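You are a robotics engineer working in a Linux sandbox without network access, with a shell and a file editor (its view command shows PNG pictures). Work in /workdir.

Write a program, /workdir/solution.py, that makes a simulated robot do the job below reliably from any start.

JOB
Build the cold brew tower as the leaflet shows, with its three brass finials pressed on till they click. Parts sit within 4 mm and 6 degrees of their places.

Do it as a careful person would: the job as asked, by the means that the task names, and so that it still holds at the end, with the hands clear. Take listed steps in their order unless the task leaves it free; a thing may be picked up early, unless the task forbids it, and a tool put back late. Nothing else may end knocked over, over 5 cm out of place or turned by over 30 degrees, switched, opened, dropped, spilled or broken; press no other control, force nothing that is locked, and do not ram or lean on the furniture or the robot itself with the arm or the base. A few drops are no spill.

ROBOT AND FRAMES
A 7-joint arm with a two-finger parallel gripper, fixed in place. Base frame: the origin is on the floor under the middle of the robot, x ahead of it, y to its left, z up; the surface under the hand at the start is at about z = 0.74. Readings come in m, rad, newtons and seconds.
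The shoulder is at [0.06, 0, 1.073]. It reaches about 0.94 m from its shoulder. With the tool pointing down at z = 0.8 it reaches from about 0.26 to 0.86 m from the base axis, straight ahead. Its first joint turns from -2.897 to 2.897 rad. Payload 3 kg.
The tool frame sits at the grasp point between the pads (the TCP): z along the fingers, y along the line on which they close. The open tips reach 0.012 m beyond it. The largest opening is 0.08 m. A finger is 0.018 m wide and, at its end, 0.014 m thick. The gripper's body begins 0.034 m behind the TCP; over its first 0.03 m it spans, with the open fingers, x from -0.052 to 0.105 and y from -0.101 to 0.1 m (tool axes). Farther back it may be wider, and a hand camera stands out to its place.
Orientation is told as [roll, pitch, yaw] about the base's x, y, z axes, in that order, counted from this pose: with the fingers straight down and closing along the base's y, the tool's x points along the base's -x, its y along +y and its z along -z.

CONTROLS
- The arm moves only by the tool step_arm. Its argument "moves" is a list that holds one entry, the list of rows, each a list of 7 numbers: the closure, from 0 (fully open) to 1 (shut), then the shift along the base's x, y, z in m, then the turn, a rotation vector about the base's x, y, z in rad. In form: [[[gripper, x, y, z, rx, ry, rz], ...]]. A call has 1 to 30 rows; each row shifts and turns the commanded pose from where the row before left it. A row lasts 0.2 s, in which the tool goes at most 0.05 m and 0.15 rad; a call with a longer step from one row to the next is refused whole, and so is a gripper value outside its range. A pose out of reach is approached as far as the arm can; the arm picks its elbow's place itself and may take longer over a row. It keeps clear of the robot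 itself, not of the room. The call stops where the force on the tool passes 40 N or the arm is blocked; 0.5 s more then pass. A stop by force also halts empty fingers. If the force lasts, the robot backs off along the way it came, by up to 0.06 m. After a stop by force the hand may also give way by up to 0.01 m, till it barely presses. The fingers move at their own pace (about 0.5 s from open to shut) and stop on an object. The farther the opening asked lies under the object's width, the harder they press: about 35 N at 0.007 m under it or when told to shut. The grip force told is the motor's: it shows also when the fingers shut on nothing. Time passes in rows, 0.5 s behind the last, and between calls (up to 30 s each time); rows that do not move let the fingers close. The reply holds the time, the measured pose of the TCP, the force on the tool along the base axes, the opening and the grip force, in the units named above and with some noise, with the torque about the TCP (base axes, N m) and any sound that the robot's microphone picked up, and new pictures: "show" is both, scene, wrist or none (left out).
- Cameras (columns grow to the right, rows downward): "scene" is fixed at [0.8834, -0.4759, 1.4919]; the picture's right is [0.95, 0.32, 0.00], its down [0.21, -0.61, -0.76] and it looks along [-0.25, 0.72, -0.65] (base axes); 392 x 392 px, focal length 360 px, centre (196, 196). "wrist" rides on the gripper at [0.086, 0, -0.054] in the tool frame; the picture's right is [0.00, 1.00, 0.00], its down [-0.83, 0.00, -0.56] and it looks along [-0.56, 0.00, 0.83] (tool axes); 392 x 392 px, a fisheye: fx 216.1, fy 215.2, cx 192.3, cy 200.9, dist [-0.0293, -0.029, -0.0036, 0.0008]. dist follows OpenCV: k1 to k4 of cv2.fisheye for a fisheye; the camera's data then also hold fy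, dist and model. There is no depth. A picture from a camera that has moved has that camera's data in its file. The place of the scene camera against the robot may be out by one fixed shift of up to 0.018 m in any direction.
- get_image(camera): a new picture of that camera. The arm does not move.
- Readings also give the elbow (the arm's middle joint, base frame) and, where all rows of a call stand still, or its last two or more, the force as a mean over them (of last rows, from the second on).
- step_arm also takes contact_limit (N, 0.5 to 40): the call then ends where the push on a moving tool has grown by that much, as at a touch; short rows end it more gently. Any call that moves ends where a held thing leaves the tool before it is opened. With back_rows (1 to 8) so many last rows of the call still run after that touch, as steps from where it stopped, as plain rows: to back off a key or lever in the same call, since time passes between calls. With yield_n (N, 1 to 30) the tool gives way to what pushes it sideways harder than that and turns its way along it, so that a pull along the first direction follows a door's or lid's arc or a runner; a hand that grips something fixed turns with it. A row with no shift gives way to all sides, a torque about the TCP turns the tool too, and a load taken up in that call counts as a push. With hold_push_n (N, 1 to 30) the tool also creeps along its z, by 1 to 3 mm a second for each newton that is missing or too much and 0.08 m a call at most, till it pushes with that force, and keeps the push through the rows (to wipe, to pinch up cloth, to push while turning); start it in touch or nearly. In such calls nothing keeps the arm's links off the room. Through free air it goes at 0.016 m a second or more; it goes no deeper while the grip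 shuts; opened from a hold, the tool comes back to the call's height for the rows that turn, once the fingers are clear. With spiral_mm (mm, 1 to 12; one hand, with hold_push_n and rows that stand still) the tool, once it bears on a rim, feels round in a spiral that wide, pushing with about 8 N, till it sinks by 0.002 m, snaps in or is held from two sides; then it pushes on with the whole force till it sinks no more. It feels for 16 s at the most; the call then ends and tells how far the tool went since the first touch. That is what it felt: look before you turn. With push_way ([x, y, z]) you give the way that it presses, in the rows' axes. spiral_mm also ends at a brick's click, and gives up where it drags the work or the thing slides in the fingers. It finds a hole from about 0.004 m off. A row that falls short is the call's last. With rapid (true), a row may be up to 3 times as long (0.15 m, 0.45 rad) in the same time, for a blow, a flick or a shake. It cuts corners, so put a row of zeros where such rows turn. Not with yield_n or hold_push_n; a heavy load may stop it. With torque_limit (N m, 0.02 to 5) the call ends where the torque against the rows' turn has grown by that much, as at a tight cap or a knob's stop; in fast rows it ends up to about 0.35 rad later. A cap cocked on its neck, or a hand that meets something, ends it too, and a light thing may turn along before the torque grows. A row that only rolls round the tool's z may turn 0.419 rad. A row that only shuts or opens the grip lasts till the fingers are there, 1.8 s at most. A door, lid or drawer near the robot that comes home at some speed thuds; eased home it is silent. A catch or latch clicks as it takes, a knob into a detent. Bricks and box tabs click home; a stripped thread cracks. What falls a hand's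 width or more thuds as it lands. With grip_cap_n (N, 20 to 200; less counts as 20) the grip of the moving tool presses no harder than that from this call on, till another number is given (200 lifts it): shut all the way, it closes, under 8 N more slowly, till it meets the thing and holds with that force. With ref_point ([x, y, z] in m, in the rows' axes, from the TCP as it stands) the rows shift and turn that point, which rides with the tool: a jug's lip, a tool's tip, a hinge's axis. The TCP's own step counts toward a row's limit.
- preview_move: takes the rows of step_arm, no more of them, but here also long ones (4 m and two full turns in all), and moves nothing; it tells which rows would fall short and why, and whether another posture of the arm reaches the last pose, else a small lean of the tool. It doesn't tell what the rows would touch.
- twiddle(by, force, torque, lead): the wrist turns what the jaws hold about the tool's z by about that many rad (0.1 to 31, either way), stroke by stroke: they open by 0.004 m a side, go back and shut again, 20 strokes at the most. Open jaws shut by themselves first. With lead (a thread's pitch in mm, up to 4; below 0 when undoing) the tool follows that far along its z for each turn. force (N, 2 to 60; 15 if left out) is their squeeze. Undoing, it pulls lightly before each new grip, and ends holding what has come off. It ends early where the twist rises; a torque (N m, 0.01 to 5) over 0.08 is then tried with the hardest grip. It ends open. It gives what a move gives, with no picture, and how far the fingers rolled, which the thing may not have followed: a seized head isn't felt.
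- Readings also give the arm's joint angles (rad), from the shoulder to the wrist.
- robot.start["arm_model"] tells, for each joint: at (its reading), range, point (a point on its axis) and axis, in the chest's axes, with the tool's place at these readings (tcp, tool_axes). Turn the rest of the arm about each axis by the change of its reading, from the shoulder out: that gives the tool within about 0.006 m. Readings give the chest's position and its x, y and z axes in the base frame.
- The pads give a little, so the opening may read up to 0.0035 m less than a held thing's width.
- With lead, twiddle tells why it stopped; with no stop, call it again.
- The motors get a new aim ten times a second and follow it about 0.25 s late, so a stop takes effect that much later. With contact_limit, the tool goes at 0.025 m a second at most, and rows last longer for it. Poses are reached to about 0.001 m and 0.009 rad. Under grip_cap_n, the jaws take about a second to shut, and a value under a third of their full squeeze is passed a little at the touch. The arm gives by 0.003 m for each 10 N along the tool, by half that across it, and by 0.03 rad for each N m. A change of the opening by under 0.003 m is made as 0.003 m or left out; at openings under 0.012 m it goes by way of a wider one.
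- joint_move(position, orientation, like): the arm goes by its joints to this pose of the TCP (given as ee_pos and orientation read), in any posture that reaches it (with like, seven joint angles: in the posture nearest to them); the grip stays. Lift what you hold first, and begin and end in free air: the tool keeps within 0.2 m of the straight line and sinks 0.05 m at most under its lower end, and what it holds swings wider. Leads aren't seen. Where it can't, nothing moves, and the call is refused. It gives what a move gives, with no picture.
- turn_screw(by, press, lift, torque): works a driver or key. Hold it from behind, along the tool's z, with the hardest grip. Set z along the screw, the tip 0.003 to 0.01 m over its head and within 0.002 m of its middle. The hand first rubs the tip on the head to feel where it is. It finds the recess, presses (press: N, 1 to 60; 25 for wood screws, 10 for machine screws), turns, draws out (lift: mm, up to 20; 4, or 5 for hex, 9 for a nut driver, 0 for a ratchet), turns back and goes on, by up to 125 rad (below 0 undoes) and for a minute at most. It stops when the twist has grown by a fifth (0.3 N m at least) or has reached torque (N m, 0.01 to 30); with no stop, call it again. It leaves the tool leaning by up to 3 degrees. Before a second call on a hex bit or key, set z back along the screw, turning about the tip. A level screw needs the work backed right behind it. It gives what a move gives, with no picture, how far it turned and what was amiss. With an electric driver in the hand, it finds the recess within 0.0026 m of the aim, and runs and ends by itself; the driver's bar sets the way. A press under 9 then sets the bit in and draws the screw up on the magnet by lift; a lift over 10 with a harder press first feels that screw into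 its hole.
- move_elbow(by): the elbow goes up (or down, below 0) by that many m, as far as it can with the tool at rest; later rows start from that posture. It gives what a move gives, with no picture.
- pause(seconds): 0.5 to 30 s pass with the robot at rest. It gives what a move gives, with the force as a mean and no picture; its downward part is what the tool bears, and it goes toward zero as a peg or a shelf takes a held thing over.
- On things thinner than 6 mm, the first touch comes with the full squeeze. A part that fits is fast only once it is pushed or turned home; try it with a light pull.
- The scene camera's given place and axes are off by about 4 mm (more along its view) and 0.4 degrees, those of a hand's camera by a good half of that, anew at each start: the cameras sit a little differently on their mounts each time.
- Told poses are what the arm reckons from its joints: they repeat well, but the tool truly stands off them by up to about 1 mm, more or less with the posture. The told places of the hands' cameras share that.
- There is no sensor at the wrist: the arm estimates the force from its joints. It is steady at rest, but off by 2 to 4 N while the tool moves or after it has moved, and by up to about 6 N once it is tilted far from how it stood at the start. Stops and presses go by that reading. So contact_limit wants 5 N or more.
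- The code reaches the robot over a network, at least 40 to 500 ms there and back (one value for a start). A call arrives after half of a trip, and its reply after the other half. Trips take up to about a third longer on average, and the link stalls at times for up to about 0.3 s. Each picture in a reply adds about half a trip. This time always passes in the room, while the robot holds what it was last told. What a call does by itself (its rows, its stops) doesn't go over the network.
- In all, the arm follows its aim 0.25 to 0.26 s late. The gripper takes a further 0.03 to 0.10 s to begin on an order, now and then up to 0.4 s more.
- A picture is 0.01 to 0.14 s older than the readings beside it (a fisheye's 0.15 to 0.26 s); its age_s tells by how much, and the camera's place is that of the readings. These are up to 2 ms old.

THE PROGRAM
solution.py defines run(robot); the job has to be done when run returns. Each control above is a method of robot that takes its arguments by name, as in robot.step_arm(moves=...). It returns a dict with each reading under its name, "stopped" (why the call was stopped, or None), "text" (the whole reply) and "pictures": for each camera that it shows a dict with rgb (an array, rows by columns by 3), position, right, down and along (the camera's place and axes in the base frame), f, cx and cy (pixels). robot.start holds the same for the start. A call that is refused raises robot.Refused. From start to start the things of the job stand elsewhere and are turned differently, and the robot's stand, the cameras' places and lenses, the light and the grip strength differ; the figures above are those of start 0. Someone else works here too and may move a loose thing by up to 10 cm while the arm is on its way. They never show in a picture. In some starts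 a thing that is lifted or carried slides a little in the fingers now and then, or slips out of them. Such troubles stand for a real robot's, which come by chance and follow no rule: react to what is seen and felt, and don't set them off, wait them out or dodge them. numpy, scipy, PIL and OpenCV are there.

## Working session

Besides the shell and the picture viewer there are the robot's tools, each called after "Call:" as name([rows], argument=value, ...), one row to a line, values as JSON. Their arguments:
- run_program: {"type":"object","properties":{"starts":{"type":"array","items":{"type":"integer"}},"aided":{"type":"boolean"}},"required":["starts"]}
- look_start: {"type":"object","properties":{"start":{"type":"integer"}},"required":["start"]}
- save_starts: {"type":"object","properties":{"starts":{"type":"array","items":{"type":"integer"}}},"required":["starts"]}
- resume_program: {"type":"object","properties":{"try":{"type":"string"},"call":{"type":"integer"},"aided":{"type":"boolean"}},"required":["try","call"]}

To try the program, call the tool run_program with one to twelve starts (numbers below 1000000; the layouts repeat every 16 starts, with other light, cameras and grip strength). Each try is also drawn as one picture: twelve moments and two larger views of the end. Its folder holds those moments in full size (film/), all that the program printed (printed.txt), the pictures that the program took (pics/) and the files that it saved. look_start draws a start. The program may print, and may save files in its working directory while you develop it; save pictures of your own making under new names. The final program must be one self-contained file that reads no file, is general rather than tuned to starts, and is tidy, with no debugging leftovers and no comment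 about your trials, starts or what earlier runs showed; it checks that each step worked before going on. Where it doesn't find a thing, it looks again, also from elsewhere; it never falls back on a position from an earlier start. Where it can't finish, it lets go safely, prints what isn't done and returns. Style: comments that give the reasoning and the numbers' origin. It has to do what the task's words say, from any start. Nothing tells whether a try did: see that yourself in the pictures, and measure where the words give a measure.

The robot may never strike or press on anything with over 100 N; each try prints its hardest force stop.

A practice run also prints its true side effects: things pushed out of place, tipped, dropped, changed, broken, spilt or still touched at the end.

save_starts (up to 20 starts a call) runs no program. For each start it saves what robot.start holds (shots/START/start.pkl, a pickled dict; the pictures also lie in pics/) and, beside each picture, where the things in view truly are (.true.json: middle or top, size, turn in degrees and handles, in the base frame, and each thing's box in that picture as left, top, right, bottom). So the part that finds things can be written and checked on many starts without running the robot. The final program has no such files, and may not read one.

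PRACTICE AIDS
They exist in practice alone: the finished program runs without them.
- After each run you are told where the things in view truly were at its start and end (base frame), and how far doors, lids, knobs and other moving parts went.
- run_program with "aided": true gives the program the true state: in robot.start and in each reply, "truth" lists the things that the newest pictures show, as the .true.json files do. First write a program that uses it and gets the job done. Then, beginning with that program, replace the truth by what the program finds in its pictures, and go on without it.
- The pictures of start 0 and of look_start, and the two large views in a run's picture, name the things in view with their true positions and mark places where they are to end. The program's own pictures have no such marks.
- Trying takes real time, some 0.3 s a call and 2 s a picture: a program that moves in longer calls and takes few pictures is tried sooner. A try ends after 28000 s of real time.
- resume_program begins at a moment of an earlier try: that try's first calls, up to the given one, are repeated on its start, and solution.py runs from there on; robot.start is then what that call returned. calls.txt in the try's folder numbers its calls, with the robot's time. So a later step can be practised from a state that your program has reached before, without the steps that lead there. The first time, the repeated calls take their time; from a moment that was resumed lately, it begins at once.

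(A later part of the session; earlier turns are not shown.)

View /tmp/f.png

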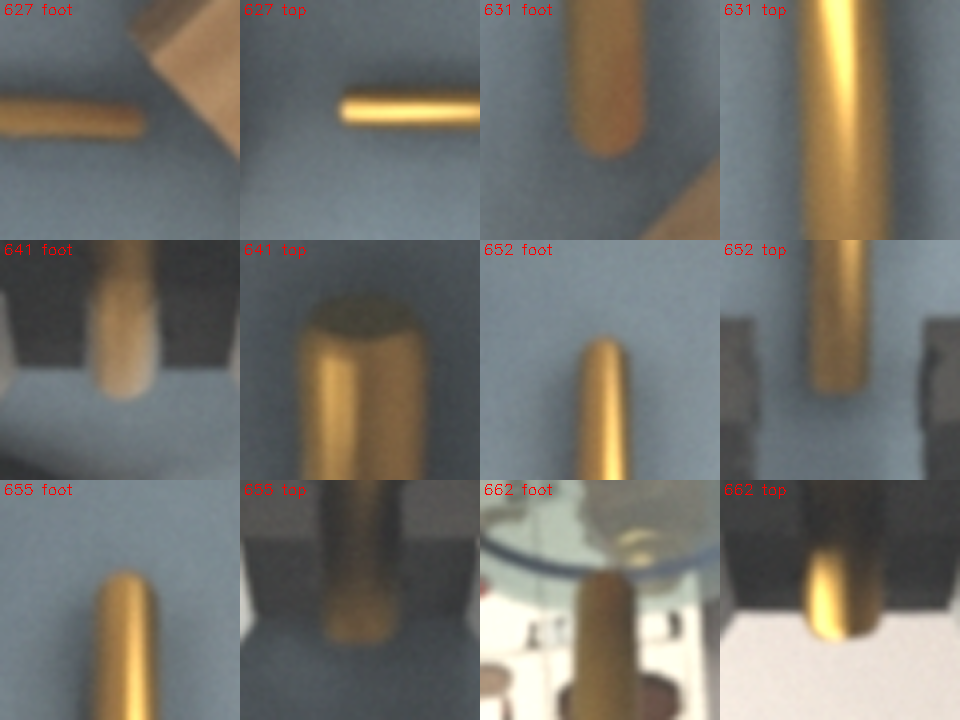

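```bash
cd /workdir && cp -r src /tmp/src_v4 && cat src/a_shapes.py src/b_view.py
```

```text
"""Build the cold brew tower in the order of the leaflet.

The wrist camera maps the table and is calibrated on the round base.  Every
part then goes through the same cycle: look, grip, measure it in the hand,
measure its seat, lower it under a force guard, check the depth, let go and
look again.  Lengths are in metres, angles in radians, all in the base frame.
"""
from dataclasses import dataclass, replace
from functools import cached_property

import cv2
import numpy as np
from scipy.optimize import least_squares
from scipy.spatial.transform import Rotation

TABLE = 0.74                             # height of the table top
SHOULDER = np.array([0.06, 0.0, 1.073])
UP = np.array([0.0, 0.0, 1.0])
THIRDS = np.arange(3) * 2 * np.pi / 3    # the tower has three-fold symmetry


class Trouble(Exception):
    """A step did not work; the text says what was seen or felt."""


def turn(yaw=0.0, pitch=0.0):
    """Rotation by pitch about y, then by yaw about z."""
    c, s, cp, sp = np.cos(yaw), np.sin(yaw), np.cos(pitch), np.sin(pitch)
    return np.array([[c * cp, -s, c * sp], [s * cp, c, s * sp], [-sp, 0, cp]])


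def heading(angle):
    angle = np.asarray(angle, float)
    return np.stack([np.cos(angle), np.sin(angle), 0 * angle], -1)


def wrap(angle, period=2 * np.pi):
    return (angle + period / 2) % period - period / 2


def polar(point):
    """Distance and azimuth of a point from the shoulder's upright axis."""
    dx, dy = point[0] - SHOULDER[0], point[1] - SHOULDER[1]
    return np.hypot(dx, dy), np.arctan2(dy, dx)


def apart(a, b):
    return np.hypot(a[0] - b[0], a[1] - b[1])


# --------------------------------------------------------------------------
# The kit.  Sizes are measured from close wrist pictures of each part and from
# the jaws' opening on it.  A part's frame has its origin under its middle.
# --------------------------------------------------------------------------

SPACING = 0.0015    # between outline points: about 3 px at working distance
PITCH = 0.068       # radius of the circle on which the three posts stand
PIN = 0.0049        # radius of pins, tenons and the valve needle
POST = 0.0094       # radius of a post's wooden body


def ring(r, z, x=0.0, y=0.0):
    """Points and tangents of a level circle."""
    angles = np.linspace(0, 2 * np.pi, int(np.clip(2 * np.pi * r / SPACING, 16, 140)), False)
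    return heading(angles) * r + [x, y, z], heading(angles + np.pi / 2)


def segment(a, b):
    a, b = np.array(a, float), np.array(b, float)
    length = np.linalg.norm(b - a)
    count = int(np.clip(length / SPACING, 3, 40))
    along = (np.arange(count)[:, None] + 0.5) / count
    return a + along * (b - a), np.tile((b - a) / length, (count, 1))


@dataclass
class Shape:
    """What a kind of part looks like, what room it takes and how it is held."""
    height: float
    solid: list          # upright cylinders (x, y, r, bottom, top)
    edges: list = ()     # sharp edges, as (points, tangents)
    walls: list = ()     # cylinders (x, y, r, bottom, top) seen by their sides
    domes: list = ()     # half balls (x, y, r, z of the middle)
    width: float = 0.0   # between the pads
    tips: float = 0.0    # height of the fingertips over the part's foot
    clear: bool = False  # glass hides nothing behind it
    lies: float = None   # its lean when it lies on its side; flat parts do not

    @property
    def overlap(self):
        """How far the fingers reach down it, and so how far it can slide and still be held."""
        return self.height - self.tips

    def outline(self, eye):
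        """Points and tangents of all edges and silhouettes seen from eye."""
        curves = list(self.edges)
        for x, y, r, bottom, top in self.walls:
            toward = np.arctan2(eye[1] - y, eye[0] - x)
            if apart(eye, (x, y)) > 1.3 * r:
                aside = np.arccos(r / apart(eye, (x, y)))
                for side in heading([toward - aside, toward + aside]) * r + [x, y, 0]:
                    curves.append(segment(side + bottom * UP, side + top * UP))
        for x, y, r, z in self.domes:
            sight = eye - [x, y, z]
            distance = np.linalg.norm(sight)
            axes = np.linalg.svd(sight[None])[2][[1, 2, 0]]
            points, tangents = ring(r * np.sqrt(1 - (r / distance) ** 2), 0)
            points = points @ axes + sight * (r / distance) ** 2
            upper = points[:, 2] > 0
            curves.append((points[upper] + [x, y, z], tangents[upper] @ axes))
        return np.vstack([c[0] for c in curves]), np.vstack([c[1] for c in curves])


def post_shape(tenon, sleeve, shoulder, top):
    """A wooden body with a tenon or a brass sleeve below and a chamfered pin on top."""
    walls = [(0, 0, POST, tenon, shoulder), (0, 0, PIN, shoulder, top - 0.0015)]
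    rings = {(POST, tenon), (POST, sleeve), (POST, shoulder), (PIN, shoulder), (PIN, top - 0.0015), (0.0034, top)}
    if tenon:
        walls.append((0, 0, PIN, 0.001, tenon))
        rings.add((PIN, 0.001))
    return Shape(top, walls + [(0, 0, 0.0034, 0, top)], [ring(*size) for size in sorted(rings)], walls,
                 width=2 * POST, tips=shoulder - 0.018, lies=np.pi / 2)


def lid_shape(r, hole):
    """A flange of 9 mm on a plug; the fingertips stay just over the flange's edge."""
    flange = (0, 0, r, 0.007, 0.016)
    edges = [ring(r, 0.016), ring(r, 0.007), ring(hole, 0.016), ring(r - 0.004, 0), ring(hole, 0)]
    return Shape(0.016, [flange, (0, 0, r - 0.004, 0, 0.007)], edges, [flange], width=2 * r, tips=0.0075)


def glass_shape(r, height, band, foot):
    """A glass with walls of 3 mm and a coloured band, maybe on a narrower foot."""
    return Shape(height, [(0, 0, r, foot, height), (0, 0, 0.022, 0, foot)],
                 [ring(r, band - 0.0022), ring(r, band + 0.0022), ring(r, height), ring(r - 0.003, height)],
                 [(0, 0, r, foot, height)], width=2 * r, tips=max(height - 0.038, foot + 0.005), clear=True, lies=np.pi / 2)


def shelf_shape():
    """A ring with three arms 30 mm wide, each with a hole for a pin."""
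    top, outer, half = 0.012, 0.0405, 0.015
    edges, solid = [ring(0.0235, top)], [(0, 0, outer, 0, top)]
    rim, rim_tangents = ring(outer, top)
    bare = np.abs(wrap(np.arctan2(rim[:, 1], rim[:, 0]), THIRDS[1])) > 0.45
    edges.append((rim[bare], rim_tangents[bare]))
    for way, across in zip(heading(THIRDS), heading(THIRDS + np.pi / 2)):
        end, end_tangents = ring(half, top, *way[:2] * (PITCH - 0.0006))
        beyond = end @ way > PITCH
        edges += [ring(0.006, top, *way[:2] * PITCH), (end[beyond], end_tangents[beyond])]
        for side in (-half * across + top * UP, half * across + top * UP):
            edges.append(segment(side + outer * way, side + PITCH * way))
        solid += [(*way[:2] * r, half, 0, top) for r in (0.043, 0.055, PITCH)]
    return Shape(top, solid, edges, width=2 * half, tips=0.002)


# Places in the rack's frame: walnut posts and needle in one row at 50 mm,
# beech posts in a second row between them.  z is each part's foot.
RACK_PLACES = ([("walnut post", (x, 0.025, 0.008)) for x in (0.025, -0.025, -0.075)]
               + [("beech post", (x, -0.025, 0.024)) for x in (0.05, 0.0, -0.05)]
               + [("needle", (0.075, 0.025, 0.006))])
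RACK_CORNERS = np.array([[x * 0.1, y * 0.05, 0.024] for x, y in ((1, 1), (-1, 1), (-1, -1), (1, -1))])

SHAPES = {
    "base": Shape(0.026, [(0, 0, 0.09, 0.004, 0.026)],
                  [ring(0.09, 0.026), ring(0.09, 0.004), ring(0.03, 0.026)]
                  + [ring(0.0052, 0.026, *way[:2] * PITCH) for way in heading(THIRDS)]),
    "rack": Shape(0.024, [(x, y, 0.03, 0, 0.024) for x in (-0.08, -0.04, 0, 0.04, 0.08)
                          for y in (-0.028, 0.028)],
                  [segment(RACK_CORNERS[i - 1], RACK_CORNERS[i]) for i in range(4)]),
    "walnut post": post_shape(0.016, 0.016, 0.136, 0.162),
    "beech post": post_shape(0.0, 0.015, 0.100, 0.122),
    "needle": Shape(0.105, [(0, 0, PIN, 0.0023, 0.105), (0, 0, 0.003, 0, 0.105)], [ring(PIN, 0.105), ring(PIN, 0.0023)],
                    [(0, 0, PIN, 0.0023, 0.105)], width=2 * PIN, tips=0.075, lies=np.pi / 2),
    "coaster": Shape(0.016, [(0, 0, 0.0289, 0, 0.016)],
                     [ring(0.0289, 0.016), ring(0.026, 0.016), ring(0.0289, 0.0013)],
                     [(0, 0, 0.0289, 0.001, 0.016)], width=0.058, tips=0.006),
    "carafe": glass_shape(0.025, 0.072, 0.058, 0.0),
    "grounds glass": glass_shape(0.027, 0.056, 0.046, 0.02),
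    "water glass": glass_shape(0.029, 0.075, 0.065, 0.02),
    "white lid": lid_shape(0.025, 0.0079),
    "red lid": lid_shape(0.027, 0.0064),
    "blue lid": lid_shape(0.029, 0.0064),
    "filter": Shape(0.080, [(0, 0, 0.0185, 0, 0.0048), (0, 0, 0.004, 0, 0.080)],
                    [ring(0.0185, 0.0048), ring(0.004, 0.0048), ring(0.0038, 0.080)], [(0, 0, 0.004, 0.005, 0.079)],
                    width=0.008, tips=0.056, lies=1.76),
    "finial": Shape(0.024, [(0, 0, 0.0098, 0, 0.012), (0, 0, 0.0067, 0, 0.0205), (0, 0, 0.002, 0, 0.023)],
                    [ring(0.0098, 0.0013)], [(0, 0, 0.0098, 0.001, 0.012)], [(0, 0, 0.0095, 0.0138)],
                    width=0.0196, tips=0.002, lies=np.pi / 2),
    "shelf": shelf_shape(),
    "leaflet": Shape(0.26, [(0, 0, 0, 0, 0)]),
}
PERIODS = {"base": THIRDS[1], "shelf": THIRDS[1], "rack": np.pi, "leaflet": 2 * np.pi}    # all else is round


@dataclass(eq=False)
class Part:
    """One thing on the table and where it is believed to be."""
    kind: str
    at: np.ndarray
    axes: np.ndarray
    built: bool = False     # it is a part of the tower
    racked: bool = False    # it stands in the rack
    shape: Shape = None

    def __post_init__(self):
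        self.shape = self.shape or SHAPES[self.kind]

    @property
    def yaw(self):
        return np.arctan2(-self.axes[0, 1], self.axes[1, 1])

    @property
    def lean(self):
        return np.arccos(np.clip(self.axes[2, 2], -1, 1))

    @property
    def lying(self):
        return self.lean > 0.3

    @property
    def middle(self):
        return self.point([0, 0, self.shape.height / 2])

    @property
    def lowest(self):
        _, _, r, bottom, top = np.array(self.shape.solid, float).T
        return self.at[2] + (np.minimum(bottom * self.axes[2, 2], top * self.axes[2, 2]) - r * np.sin(self.lean)).min()

    def point(self, local):
        return self.at + np.asarray(local, float) @ self.axes.T

    def cylinders(self):
        """The room it takes, as upright cylinders (x, y, r, bottom, top) in the base frame."""
        if self.lying:    # a chain of them along its axis
            chain = np.array([(x, y, z, r) for x, y, r, bottom, top in self.shape.solid
                              for z in np.linspace(bottom, top, 2 + int((top - bottom) / max(r, 0.008)))])
            middles, radii = self.point(chain[:, :3]), chain[:, 3]
            return np.c_[middles[:, :2], radii, middles[:, 2] - radii, middles[:, 2] + radii]
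        solid = np.array(self.shape.solid, float)
        middles = self.point(np.c_[solid[:, :2], solid[:, 3:].mean(1)])
        half = (solid[:, 4] - solid[:, 3]) / 2
        return np.c_[middles[:, :2], solid[:, 2], middles[:, 2] - half, middles[:, 2] + half]


def resting(kind, middle, yaw=0.0, lean=0.0, floor=TABLE):
    """A part that rests on a level floor, with its top leaning toward yaw."""
    part = Part(kind, np.zeros(3), turn(yaw, lean))
    part.at = np.r_[middle[:2] - part.middle[:2], floor - (part.lowest if lean else 0)]
    return part


def cylinders_of(parts):
    return np.vstack([part.cylinders() for part in parts] + [np.zeros((0, 5))])


def as_one(group):
    """Upright parts that move together, as one part in the place of the first."""
    first, whole = group[0], Shape(0.0, [], [], [], [])
    for part in (part for part in group if not part.shape.clear):
        at, axes = (part.at - first.at) @ first.axes, first.axes.T @ part.axes
        whole.edges += [(at + points @ axes.T, tangents @ axes.T) for points, tangents in part.shape.edges]
        for all_of_them, own in ((whole.solid, part.shape.solid), (whole.walls, part.shape.walls)):
            all_of_them += [(*(at + axes @ [x, y, 0])[:2], r, at[2] + bottom, at[2] + top) for x, y, r, bottom, top in own]
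    whole.height = max(cylinder[4] for cylinder in whole.solid)
    return replace(first, shape=whole)

# --------------------------------------------------------------------------
# Pictures, and fitting the outline of a part to their edges.
# --------------------------------------------------------------------------

FINGERS_DOWN = np.diag([-1.0, 1.0, -1.0])    # tool axes at orientation [0, 0, 0]


def tool_axes(reply):
    return Rotation.from_euler("xyz", reply["orientation"]).as_matrix() @ FINGERS_DOWN


def box_corners(x, y, z):
    return np.array([[a, b, c] for a in x for b in y for c in z])


class View:
    """A picture with its camera.  mount corrects the told camera: a shift and a
    turn in the camera's own axes, and a relative change of the focal length."""

    def __init__(self, reply, camera, mount):
        self.picture = picture = reply["pictures"][camera]
        left, _, right = np.linalg.svd([picture["right"], picture["down"], picture["along"]])
        self.told_axes = left @ right
        self.rgb = np.asarray(picture["rgb"], np.float32)
        smooth = cv2.GaussianBlur(self.rgb, (0, 0), 1.0)
        self.slopes = [cv2.Sobel(smooth, cv2.CV_32F, dx, 1 - dx, ksize=1) for dx in (1, 0)]
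        self.remount(mount)
        rows, columns = np.indices(self.rgb.shape[:2])
        self.free = np.ones(rows.shape, np.uint8)
        self.free[:3] = self.free[-3:] = self.free[:, :3] = self.free[:, -3:] = 0
        if camera == "wrist":
            self.mask_hand(reply, columns - picture["cx"], rows - picture["cy"])

    def remount(self, mount):
        self.eye = self.picture["position"] + mount[:3] @ self.told_axes
        self.axes = Rotation.from_rotvec(mount[3:6]).as_matrix() @ self.told_axes
        self.focal = (1 + mount[6]) * np.array([self.picture["f"], self.picture.get("fy", self.picture["f"])])

    def mask_hand(self, reply, du, dv):
        """Blank the lens's black rim, the gripper's body and the two fingers."""
        self.free[(np.hypot(du, dv) > 210) | (dv > 144 - 0.0022 * du ** 2)] = 0
        inner = reply["opening"] / 2
        for side in (-1, 1):
            pad = box_corners((-0.011, 0.011), (inner, inner + 0.018), (-0.010, 0.014))
            root = box_corners((-0.013, 0.013), (inner + 0.002, inner + 0.034), (-0.036,))
            corners = np.vstack([pad, root]) * [1, side, 1] @ tool_axes(reply).T + reply["ee_pos"]
            cv2.fillConvexPoly(self.free, cv2.convexHull(self.project(corners).round().astype(np.int32)), 0)

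    def project(self, points):
        local = (points - self.eye) @ self.axes.T
        off = np.hypot(local[..., 0], local[..., 1]) + 1e-12
        angle = np.minimum(np.arctan2(off, local[..., 2]), 1.5)
        if self.picture.get("model") == "fisheye":
            radius = angle * np.polyval([*self.picture["dist"][::-1], 1], angle ** 2)
        else:
            radius = np.tan(angle)
        centre = [self.picture["cx"], self.picture["cy"]]
        return centre + self.focal * local[..., :2] * (radius / off)[..., None]

    def shows(self, uv):
        return sample(self.free, uv, cv2.INTER_NEAREST) > 0

    def evidence(self, uv, normal):
        """Near 1 where the colour steps across the outline; near 0 on grain, which
        makes steps of under 4 levels, and on edges that run another way."""
        right, down = (sample(slope, uv) for slope in self.slopes)
        across = ((right * normal[..., :1] + down * normal[..., 1:]) ** 2).sum(-1)
        along = (right ** 2 + down ** 2).sum(-1) - across
        return across / (across + 4 * along + 4.0 ** 2)

    def edge_near(self, uv, normal, reach):
        """Offset along each normal to the best colour step, and its strength."""
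        steps = np.arange(-reach - 1, reach + 1.01, 0.5)
        line = uv[:, None] + steps[:, None] * normal[:, None]
        tangent = normal[:, None, ::-1] * [1, -1]
        profile = np.mean([sample(self.rgb, line + k * tangent) for k in (-2, -1, 0, 1, 2)], 0)
        slope = np.linalg.norm(profile[:, 2:] - profile[:, :-2], axis=2)
        before, here, after = slope[:, :-2], slope[:, 1:-1], slope[:, 2:]
        peaks = here * (here >= before) * (here >= after)
        best = np.arange(len(uv)), (peaks * np.exp(-0.5 * (steps[2:-2] / reach) ** 2)).argmax(1)
        bend = np.minimum(before - 2 * here + after, -1e-6)[best]
        refine = np.clip(0.25 * (before - after)[best] / bend, -0.5, 0.5)
        return steps[2:-2][best[1]] + refine, peaks[best]


def sample(image, uv, how=cv2.INTER_LINEAR):
    """The image's values at pixel positions given as one or two axes of points."""
    grid = np.asarray(uv, np.float32)
    values = cv2.remap(image, grid if grid.ndim == 3 else grid[None], None, how)
    return values if grid.ndim == 3 else values[0]


def hidden(points, eye, cylinders):
    """Which points lie behind one of the upright cylinders, seen from eye."""
    x, y, r, bottom, top = cylinders.T[:, :, None]
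    way = eye - points
    # The stretch of each sight line that runs at the cylinder's height, kept
    # 0.3 mm inside it so that a cylinder does not hide its own outline.
    rise = np.where(np.abs(way[:, 2]) < 1e-6, 1e-6, way[:, 2])
    ends = (np.stack([bottom + 3e-4, top - 3e-4]) - points[:, 2]) / rise
    first, last = np.maximum(ends.min(0), 0), np.minimum(ends.max(0), 1)
    dx, dy = points[:, 0] - x, points[:, 1] - y
    nearest = np.clip(-(dx * way[:, 0] + dy * way[:, 1]) / (way[:, 0] ** 2 + way[:, 1] ** 2 + 1e-12), first, last)
    return ((first < last) & (np.hypot(dx + nearest * way[:, 0], dy + nearest * way[:, 1]) < r - 3e-4)).any(0)


def visible_outline(view, part, others):
    """Outline points of the part that the view shows, in the part's frame, and
    their normals in the picture."""
    eye = (view.eye - part.at) @ part.axes
    points, tangents = part.shape.outline(eye)
    uv = view.project(part.point(points))
    along = view.project(part.point(points + 1e-4 * tangents)) - uv
    normals = along[:, ::-1] * [1, -1] / (np.linalg.norm(along, axis=1, keepdims=True) + 1e-12)
    seen = view.shows(uv)
    seen &= ~hidden(part.point(points), view.eye, cylinders_of(o for o in others if not o.shape.clear))
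    if not part.shape.clear:
        seen &= ~hidden(points, eye, np.array(part.shape.solid, float))
    return points[seen], normals[seen]


def nudged(part, change, frame, pivot):
    """The part shifted and turned about pivot; change is told in frame's axes."""
    rotation = Rotation.from_rotvec(frame @ change[3:6]).as_matrix()
    return replace(part, at=pivot + rotation @ (part.at - pivot) + frame @ change[:3], axes=rotation @ part.axes)


def fit_edges(views, others, apply, start, spread, reaches):
    """Robust Gauss-Newton fit of an outline to the edges of some views.

    apply(values) gives the part for the unknowns; spread is how far each may
    be from zero.  Returns the values and the share of the outline that lies
    on an edge."""
    values, free = np.array(start, float), np.flatnonzero(spread)
    support = 0.0
    for reach in reaches:
        part, found = apply(values), []
        for view in views:
            points, normals = visible_outline(view, part, others)
            if len(points):
                uv = view.project(part.point(points))
                offset, strength = view.edge_near(uv, normals, reach)
                found.append((view, points, normals, uv + offset[:, None] * normals, strength))
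        if sum(len(f[1]) for f in found) < 12:
            return values, 0.0

        def misses(trial):
            moved = apply(trial)
            return np.concatenate([((view.project(moved.point(points)) - edge) * normals).sum(1)
                                   for view, points, normals, edge, _ in found])

        strength = np.concatenate([f[4] for f in found])
        trust = strength ** 2 / (strength ** 2 + 6.0 ** 2)    # grain alone makes steps of about 3 levels
        miss = misses(values)
        slopes = np.stack([(misses(values + 1e-5 * np.eye(len(values))[i]) - miss) / 1e-5 for i in free], 1)
        step = np.zeros(len(free))
        for _ in range(6):
            weight = trust / (1 + ((miss + slopes @ step) / (0.2 * reach)) ** 2)
            normal = slopes.T @ (slopes * weight[:, None]) + np.diag(spread[free] ** -2)
            step = -np.linalg.solve(normal, slopes.T @ (weight * miss) + values[free] / spread[free] ** 2)
        values[free] += step
        evidence = np.concatenate([view.evidence(edge, normals) for view, _, normals, edge, _ in found])
        support = np.mean((np.abs(miss + slopes @ step) < 0.8) * evidence)
    return values, support


def measure(views, part, others, spread, search=(), frame=np.eye(3), pivot=None):
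    """Find the part near where it is believed to be.

    spread holds the likely errors of its shift and turn in frame's axes (0 for
    none); search lists (index, values) to be tried in all combinations first.
    Returns the corrected part and the share of its outline that was found."""
    pivot = part.at if pivot is None else pivot
    starts = [np.zeros(6)]
    if search:
        cells = np.indices([len(values) for _, values in search]).reshape(len(search), -1).T
        grid = np.zeros((len(cells), 6))
        for column, (index, values) in enumerate(search):
            grid[:, index] = values[cells[:, column]]
        rotations = Rotation.from_rotvec(grid[:, 3:] @ frame.T).as_matrix().transpose(0, 2, 1)
        shifts = pivot + grid[:, None, :3] @ frame.T
        score = np.zeros(len(grid))
        for view in views:
            points, normals = visible_outline(view, part, others)
            for some in np.array_split(np.arange(len(grid)), 1 + len(grid) // 2000) if len(points) else ():
                placed = (part.point(points) - pivot) @ rotations[some] + shifts[some]
                score[some] += view.evidence(view.project(placed), normals).sum(1)
        # Rings lie close together, so the three best distinct placings all get a fit.
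        for _ in range(3):
            best = score.argmax()
            starts.append(grid[best])
            score[np.abs(cells - cells[best]).max(1) <= 1] = -1
    fits = [fit_edges(views, others, lambda v: nudged(part, v, frame, pivot), start, np.array(spread, float),
                      (3, 2, 2, 1.5, 1.5)) for start in starts]
    # A fit from the believed place wins a near tie.
    values, support = fits[np.argmax([fit[1] + 0.04 * (number == 0) for number, fit in enumerate(fits)])]
    return nudged(part, values, frame, pivot), support


def in_sight(view, part, others):
    """The share of the part's outline that the view should show."""
    whole = part.shape.outline((view.eye - part.at) @ part.axes)[0]
    return len(visible_outline(view, part, others)[0]) / len(whole)


def span(reach, step):
    return np.arange(-reach, reach + step / 2, step)


def calibrate(views, base, others, mount, doubt):
    """Fit the wrist camera's mount and the base's place to views of the base;
    mount is the best guess so far, and doubt scales how far it may be out.
    Returns the mount, the base and the share of its outline that was found."""
    base = resting("base", base.at, base.yaw)

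    def apply(values):
        for view in views:
            view.remount(mount + values[6:])
        return nudged(base, values, np.eye(3), base.at)

    # Each view is first matched on its own, as the mount may be off by 1 cm.
    marks = np.vstack([heading(THIRDS) * PITCH, heading(THIRDS + np.pi) * PITCH]) + 0.026 * UP
    search = [(0, span(0.016, 0.002)), (1, span(0.016, 0.002)), (5, span(0.08, 0.04))]
    pixels = []
    for view in views:
        found, _ = measure([view], base, others, (0.01, 0.01, 0.005, 0, 0, 0.1), search)
        pixels.append(view.project(found.point(marks)))
    # The camera sits some 3 mm and 0.3 degrees off its told place.
    spread = np.r_[0.01, 0.01, 1e-6, 1e-6, 1e-6, 0.1, doubt * np.array([0.003] * 3 + [0.005] * 3 + [0.002])]

    def misses(scaled):
        points = apply(scaled * spread).point(marks)
        return np.r_[np.ravel([view.project(points) - uv for view, uv in zip(views, pixels)]), 0.2 * scaled]

    start = least_squares(misses, np.zeros(13), loss="soft_l1", f_scale=0.5).x * spread
    values, support = fit_edges(views, others, apply, start, spread, (2, 2, 1.5, 1.5))
    return mount + values[6:], apply(values), support
```

```bash
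cd /workdir && cat src/c_map.py
```

```text
# --------------------------------------------------------------------------
# Finding things on the table, to within a few millimetres.
# --------------------------------------------------------------------------

CELL = 0.002
SEEN = 0.33            # share of an outline that must lie on edges; chance gives up to 0.27
LEAFLET_HALF = 0.21    # the leaflet is an A3 sheet that leans back by 30 degrees

RODS = ("walnut post", "beech post", "needle")
# Bigger and plainer things come first, as each find blanks out its place.
LOOSE_KINDS = ["shelf", "shelf", "red lid", "blue lid", "coaster", "white lid", "grounds glass",
               "water glass", "filter", "finial", "finial", "finial", "carafe"]


def ramp(value, low, high):
    return np.clip((value - low) / (high - low), 0, 1)


def tints(rgb):
    """Warmth (red over blue), greenness and lightness as logarithms, so that
    light and colour cast only add a constant to them."""
    red, green, blue = np.moveaxis(np.log(rgb + 6), -1, 0)
    return np.stack([red - blue, green - (red + blue) / 2, (red + green + blue) / 3], -1)


def mean_over(image, inside, reach):
    """Mean of the image over a figure round each cell; inside(x, y) draws it."""
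    kernel = inside(*np.meshgrid(*[span(CELL * np.ceil(reach / CELL), CELL)] * 2)).astype(np.float32)
    return cv2.filter2D(image.astype(np.float32), -1, kernel / kernel.sum())


def ring_mean(image, inner, outer):
    return mean_over(image, lambda x, y: (np.hypot(x, y) >= inner) & (np.hypot(x, y) <= outer), outer)


def box_mean(image, yaw, xs, ys):
    def inside(x, y):
        along, across = x * np.cos(yaw) + y * np.sin(yaw), y * np.cos(yaw) - x * np.sin(yaw)
        return (along >= xs[0]) & (along <= xs[1]) & (across >= ys[0]) & (across <= ys[1])
    return mean_over(image, inside, np.hypot(np.abs(xs).max(), np.abs(ys).max()))


class TableMap:
    """Views laid over each other as seen from straight above.  What is at the
    chosen height comes out sharp; colours are told against the table's."""

    def __init__(self, views, middle, reach):
        x, y = np.meshgrid(middle[0] + span(reach, CELL), middle[1] + span(reach, CELL))
        self.cells = np.stack([x, y, np.full_like(x, TABLE)], -1)
        self.views = [(view, self.against_table(view)) for view in views]
        self.layers = {}

    @staticmethod
    def against_table(view):
        """The table is the one large bluish surface under the camera."""
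        colours = tints(view.rgb)
        under = np.stack(np.meshgrid(span(0.6, 0.01), span(0.6, 0.01), [0.0]), -1)[:, :, 0]
        uv = view.project(under * (view.eye[2] - TABLE + 0.1) / 0.4 + [*view.eye[:2], TABLE])
        seen = sample(colours, uv)[view.shows(uv)]
        cool = np.percentile(seen[:, 0], 10)
        return colours - np.median(seen[np.abs(seen[:, 0] - cool) < 0.1], 0)

    def layer(self, height):
        """Warmth, greenness and lightness on a level plane; near views count most."""
        if height not in self.layers:
            total, weights = np.zeros(self.cells.shape, np.float32), np.zeros(self.cells.shape[:2], np.float32)
            for view, colours in self.views:
                reach = 2.5 * (view.eye[2] - TABLE)
                near = np.ix_(np.abs(self.cells[:, 0, 1] - view.eye[1]) < reach,
                              np.abs(self.cells[0, :, 0] - view.eye[0]) < reach)
                points = self.cells[near] + height * UP
                if points.size:
                    uv = view.project(points)
                    weight = view.shows(uv) * (0.3 / np.linalg.norm(points - view.eye, axis=-1)) ** 4
                    total[near] += weight[..., None] * sample(colours, uv)
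                    weights[near] += weight
            unseen = weights == 0
            total[unseen], weights[unseen] = (0.3, 0, -2), 1    # nothing in the kit is this dark
            self.layers[height] = np.moveaxis(total / weights[..., None], -1, 0)
        return self.layers[height]

    def bare(self, height=0.0):
        warm, green, light = self.layer(height)
        return ramp(np.abs(warm), 0.18, 0.09) * ramp(light, -1.2, -0.9)

    def walnut(self, height):
        warm, green, light = self.layer(height)
        return ramp(warm, 0.22, 0.4) * ramp(green, 0.0, -0.025) * ramp(green, -0.2, -0.13) * ramp(light, 0.2, 0.0)

    def band(self, signal, r):
        """How much a thin circle stands out on both sides, all the way round."""
        stands_out = []
        for middle in np.arange(8) * np.pi / 4:
            inner, on, outer = (
                mean_over(signal, lambda x, y: (np.abs(np.hypot(x, y) - radius) < 0.0014)
                          & (np.abs(wrap(np.arctan2(y, x) - middle)) < np.pi / 8), r + 0.006)
                for radius in (r - 0.0045, r, r + 0.0045))
            stands_out.append(on - np.maximum(inner, outer))
        return np.sort(stands_out, 0)[1:-1].mean(0)

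    def score(self, kind, yaw):
        """How well the kind fits at each cell: about 1 on it, about 0 elsewhere.
        The limits lie between the table's colour and that of the material."""
        if kind == "base":
            return ring_mean(self.walnut(0.026), 0, 0.085) - ring_mean(self.walnut(0.026), 0.1, 0.115)
        if kind == "shelf":
            wood = self.walnut(0.012)
            arms = np.min([box_mean(wood, yaw + third, (0.04, 0.078), (-0.012, 0.012)) for third in THIRDS], 0)
            gaps = np.mean([box_mean(wood, yaw + third, (-0.075, -0.05), (-0.02, 0.02)) for third in THIRDS], 0)
            return (arms + ring_mean(wood, 0.026, 0.038)) / 2 - (gaps + ring_mean(wood, 0, 0.014)) / 2
        if kind == "rack":
            warm, green, _ = self.layer(0.024)
            wood = ramp(warm, 0.4, 0.65) * ramp(green, -0.05, -0.01)
            return 2 * box_mean(wood, yaw, (-0.1, 0.1), (-0.05, 0.05)) - 1.6 * box_mean(wood, yaw, (-0.115, 0.115), (-0.065, 0.065))
        if kind == "leaflet":    # the middle of its foot line, with yaw pointing into it
            warm, _, light = self.layer(0.0)
            paper = ramp(warm, 0.1, 0.2) * ramp(light, -0.05, 0.15)
            return (box_mean(paper, yaw, (0, 0.03), (-LEAFLET_HALF, LEAFLET_HALF))
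                    * box_mean(self.bare(), yaw, (-0.02, 0), (-LEAFLET_HALF, LEAFLET_HALF)))
        shape = SHAPES[kind]
        r = shape.solid[0][2]
        if shape.clear:
            warm, green, _ = self.layer(round(np.mean([edge[0][0, 2] for edge in shape.edges[:2]]), 3))
            signal = {"carafe": 40 * warm, "grounds glass": 10 * warm - 20 * green,
                      "water glass": -20 * warm - 20 * green}[kind]
            green = self.layer(0.03)[1]    # the glass itself is a little greener than the table
            tint = ramp(ring_mean(green, 0, r) - np.minimum(ring_mean(green, r + 0.01, r + 0.025), 0.01), -0.004, 0.012)
            return (self.band(signal, r) * (0.2 + 0.8 * tint if kind == "carafe" else 1)
                    * ramp(ring_mean(self.bare(), 0, 0.05), 0.15, 0.45))
        if shape.height > 0.1:    # only on its axis is a post wood or brass at every height
            slices = [ramp(self.layer(height)[0], 0.2, 0.4) for height in (0.025, 0.06, 0.095)]
            return (np.min([ring_mean(cut, 0, 0.7 * r) for cut in slices], 0)
                    - np.min([ring_mean(cut, r + 0.005, r + 0.012) for cut in slices], 0))
        height = {"filter": 0.004, "finial": 0.012}.get(kind, 0.016)
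        warm, green, light = self.layer(height)
        pale = ramp(warm, 0.08, 0.15) * ramp(warm, 0.5, 0.35)
        material = {"red lid": ramp(warm, 0.3, 0.6) * ramp(green, -0.12, -0.2),
                    "blue lid": ramp(warm, -0.15, -0.3),
                    "coaster": ramp(warm, 0.5, 0.68) * ramp(green, -0.05, -0.015),
                    "white lid": pale * ramp(light, 0.1, 0.35),
                    "filter": pale * ramp(light, -0.5, -0.25),
                    "finial": ramp(warm, 0.35, 0.65) * ramp(green, -0.01, 0.04)}[kind]
        hole = 0.009 if kind.endswith("lid") else 0
        return (ring_mean(material, hole, r - 0.001) - ring_mean(material, r + 0.004, r + 0.012)) \
            * ramp(ring_mean(self.bare(), r + 0.01, r + 0.03), 0.1, 0.3)

    def inland(self):
        """Distance from each cell to the table's edge; negative off the table."""
        bare = cv2.morphologyEx((self.bare() > 0.5).astype(np.uint8), cv2.MORPH_OPEN, np.ones((9, 9), np.uint8))
        patches = cv2.findContours(bare, cv2.RETR_EXTERNAL, cv2.CHAIN_APPROX_SIMPLE)[0]
        top = np.zeros_like(bare)
        cv2.fillConvexPoly(top, cv2.convexHull(max(patches, key=cv2.contourArea)), 1)
        return CELL * (cv2.distanceTransform(top, cv2.DIST_L2, 5) - cv2.distanceTransform(1 - top, cv2.DIST_L2, 5))

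    def room(self, cylinders):
        """Distance from each cell to the nearest of the cylinders."""
        room = np.full(self.cells.shape[:2], 1.0)
        for x, y, r, _, _ in cylinders:
            room = np.minimum(room, np.hypot(self.cells[..., 0] - x, self.cells[..., 1] - y) - r)
        return room

    def peaks(self, scores, yaws, count, length=0.0):
        """The best few distinct places for a thing so long, each with its yaw and score."""
        best, found = np.max(scores, 0), []
        for _ in range(count):
            cell = np.unravel_index(best.argmax(), best.shape)
            yaw = yaws[np.argmax([score[cell] for score in scores])]
            found.append((self.cells[cell], yaw, best[cell]))
            axis = self.cells[cell] + span(length / 2, 0.005)[:, None] * heading(yaw)
            best[self.room([(x, y, 0.012, 0, 0) for x, y, _ in axis]) < 0] = -np.inf
        return found

    def places(self, kind, others, count, yaws=None):
        """The likeliest places for the kind that are not taken by others, with their scores."""
        yaws = np.arange(0, PERIODS.get(kind, 0.1), 0.2) if yaws is None else yaws
        allowed = self.room(cylinders_of(others)) > SHAPES[kind].solid[0][2] - 0.005
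        scores = [self.score(kind, yaw) * allowed for yaw in yaws]
        return [(resting(kind, cell, yaw), score) for cell, yaw, score in self.peaks(scores, yaws, count)]

    def find(self, kind, others):
        """The best place for the kind, and its score."""
        best = self.places(kind, others, 1)[0]
        return self.places(kind, others, 1, best[0].yaw + span(0.09, 0.03))[0] if kind in PERIODS else best

    def rods(self, kind, others, count):
        """Where the newest view shows two parallel edges, as far apart as the
        sides of the kind when it lies on the table."""
        view, shape = self.views[-1][0], SHAPES[kind]
        _, _, r, bottom, top = shape.walls[0]
        axis = self.cells + (resting(kind, SHOULDER, 0, shape.lies).middle[2] - TABLE) * UP
        tall = cylinders_of(other for other in others if other.shape.height > 0.05) + [0, 0, 0.003, 0, 0.003]
        seen = view.shows(view.project(axis)) & ~np.array([hidden(row, view.eye, tall) for row in axis])
        yaws, scores = np.arange(60) * np.pi / 60, []
        for fan in yaws.reshape(-1, 5):    # an edge's direction need only be right to 0.1 rad
            across = np.cross(heading(fan[2]), axis - view.eye)
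            across *= r / np.linalg.norm(across, axis=-1, keepdims=True)
            left, right = view.project(axis + across), view.project(axis - across)
            normal = (left - right) / (np.linalg.norm(left - right, axis=-1, keepdims=True) + 1e-9)
            both = np.sqrt(view.evidence(left, normal) * view.evidence(right, normal)) * seen
            scores += [box_mean(both, yaw, np.array([-0.5, 0.5]) * (top - bottom), (-0.0011, 0.0011)) for yaw in fan]
        offset = (shape.height - top - bottom) / 2
        return [resting(kind, cell + offset * heading(way), way, shape.lies)
                for cell, yaw, _ in self.peaks(scores, yaws, count, shape.height) for way in (yaw, yaw + np.pi)]

    def warmth_along(self, rod, others):
        """For the points of a rod's axis that the views show: 1 where the colour is
        that of wood or brass, -1 where it is the table's."""
        axis, signs = rod.point(np.arange(0.001, rod.shape.height, SPACING)[:, None] * UP), []
        for view, colours in self.views:
            seen = view.shows(view.project(axis)) & ~hidden(axis, view.eye, cylinders_of(others))
            signs.append(2 * ramp(sample(colours, view.project(axis))[seen, 0], 0.08, 0.25) - 1)
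        return np.concatenate(signs)


def fit_standing(views, part, others, reach):
    """Measure a part that stands on a known floor, so far from where it is believed."""
    turns = part.kind in PERIODS
    search = [(0, span(reach, 0.002)), (1, span(reach, 0.002))] + [(5, span(0.12, 0.04))] * turns
    return measure(views, part, others, (0.01, 0.01, 0.0006, 0, 0, 0.1 * turns), search)


def fit_lying(views, part, others):
    """Measure a part that lies flat; its ends are known less well than its sides."""
    search = [(0, span(0.25 * part.shape.height, 0.0025)), (1, span(0.006, 0.002)), (5, span(0.015, 0.003) / part.shape.height)]
    return measure(views, part, others, (0.02, 0.004, 0.0006, 0, 0, 0.2), search, turn(part.yaw), part.middle)


def fit_propped(views, part, others):
    """Measure a rod that only seems to lie flat in the newest view.  It may be
    anywhere in the plane of sight, as on the base or against the rack."""
    along, sight = part.axes[:, 2], views[-1].eye - part.middle
    across = np.cross(sight, along) / np.linalg.norm(np.cross(sight, along))
    part = replace(part, at=part.at + 0.03 * sight / sight[2])
    search = [(0, span(0.032, 0.004)), (2, span(0.032, 0.004)), (4, span(0.6, 0.05))]
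    found, support = measure(views, part, others, (0.03, 0.004, 0.03, 0, 0.5, 0.1), search,
                             np.c_[along, across, np.cross(along, across)], part.middle)
    return replace(found, axes=turn(np.arctan2(found.axes[1, 2], found.axes[0, 2]), found.lean)), support


def can_be(part, others):
    """Whether a part could rest so.  A known part may have lent it its edges, and
    then the two are in one place; and a propped rod needs something to lean on."""
    x, y, r, bottom, top = cylinders_of(other for other in others if other.shape.clear == part.shape.clear).T
    axis = part.point(np.linspace(0, part.shape.height, 21)[:, None] * UP)
    out = np.hypot(axis[:, :1] - x, axis[:, 1:2] - y) - r
    over = np.maximum(axis[:, 2:] - top, bottom - axis[:, 2:])
    if (np.maximum(out + 0.2 * r, over)[10] < 0).any() or part.lowest < TABLE - 0.004:
        return False
    flat = abs(part.lean - (part.shape.lies or 0)) < 0.03 and part.lowest < TABLE + 0.004
    return flat or not part.lying or np.maximum(out, over).min() < part.shape.width / 2 + 0.004


def recognise(views, part, others, middle, reach, guesses):
    """The pose of the part that puts most of its outline on edges, and the share
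    that does.  Guesses are tried, and what the map shows round the middle."""
    table, shape = TableMap(views, middle, reach), part.shape
    fits = [fit_lying(views, guess, others) if guess.lying else fit_standing(views, guess, others, 0.016) for guess in guesses]
    for place, _ in table.places(part.kind, others, 3):
        yaw = part.yaw + wrap(place.yaw - part.yaw, PERIODS[part.kind]) if part.kind in PERIODS else 0.0
        fits.append(fit_standing(views, replace(place, axes=turn(yaw), shape=shape), others, 0.008))
        if part.kind == "finial":    # it is as broad as long, so its colour shows it either way
            fits += [fit_lying(views, resting("finial", place.at, way, shape.lies), others) for way in np.arange(8) * np.pi / 4]
    for rod in table.rods(part.kind, others, 3) if shape.lies and part.kind != "finial" else ():
        fits.append(fit_lying(views, rod, others))
        if len(views) > 1 and not shape.clear:
            # More freedom always fits a little better, so it has to win clearly.
            found, support = fit_propped(views, rod, others)
            fits.append((found, support - 0.06))
    rated = [(10.0, (part, 0.0))]    # under 10 points more than chance prove nothing
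    for found, support in (fit for fit in fits if can_be(fit[0], others)):
        points = sum(len(visible_outline(view, found, others)[0]) for view in views)
        if part.kind in RODS and points:
            # Their edges are weak in their own shadow.  Their colour makes up for
            # that, and tells the long pin from the short tenon.
            support += 0.4 * table.warmth_along(found, others).sum() / points - 0.06
        rated.append(((support - SEEN) * points, (found, support)))
    DEV.rated(rated)  #dev
    return max(rated, key=lambda rating: rating[0])[1]
```

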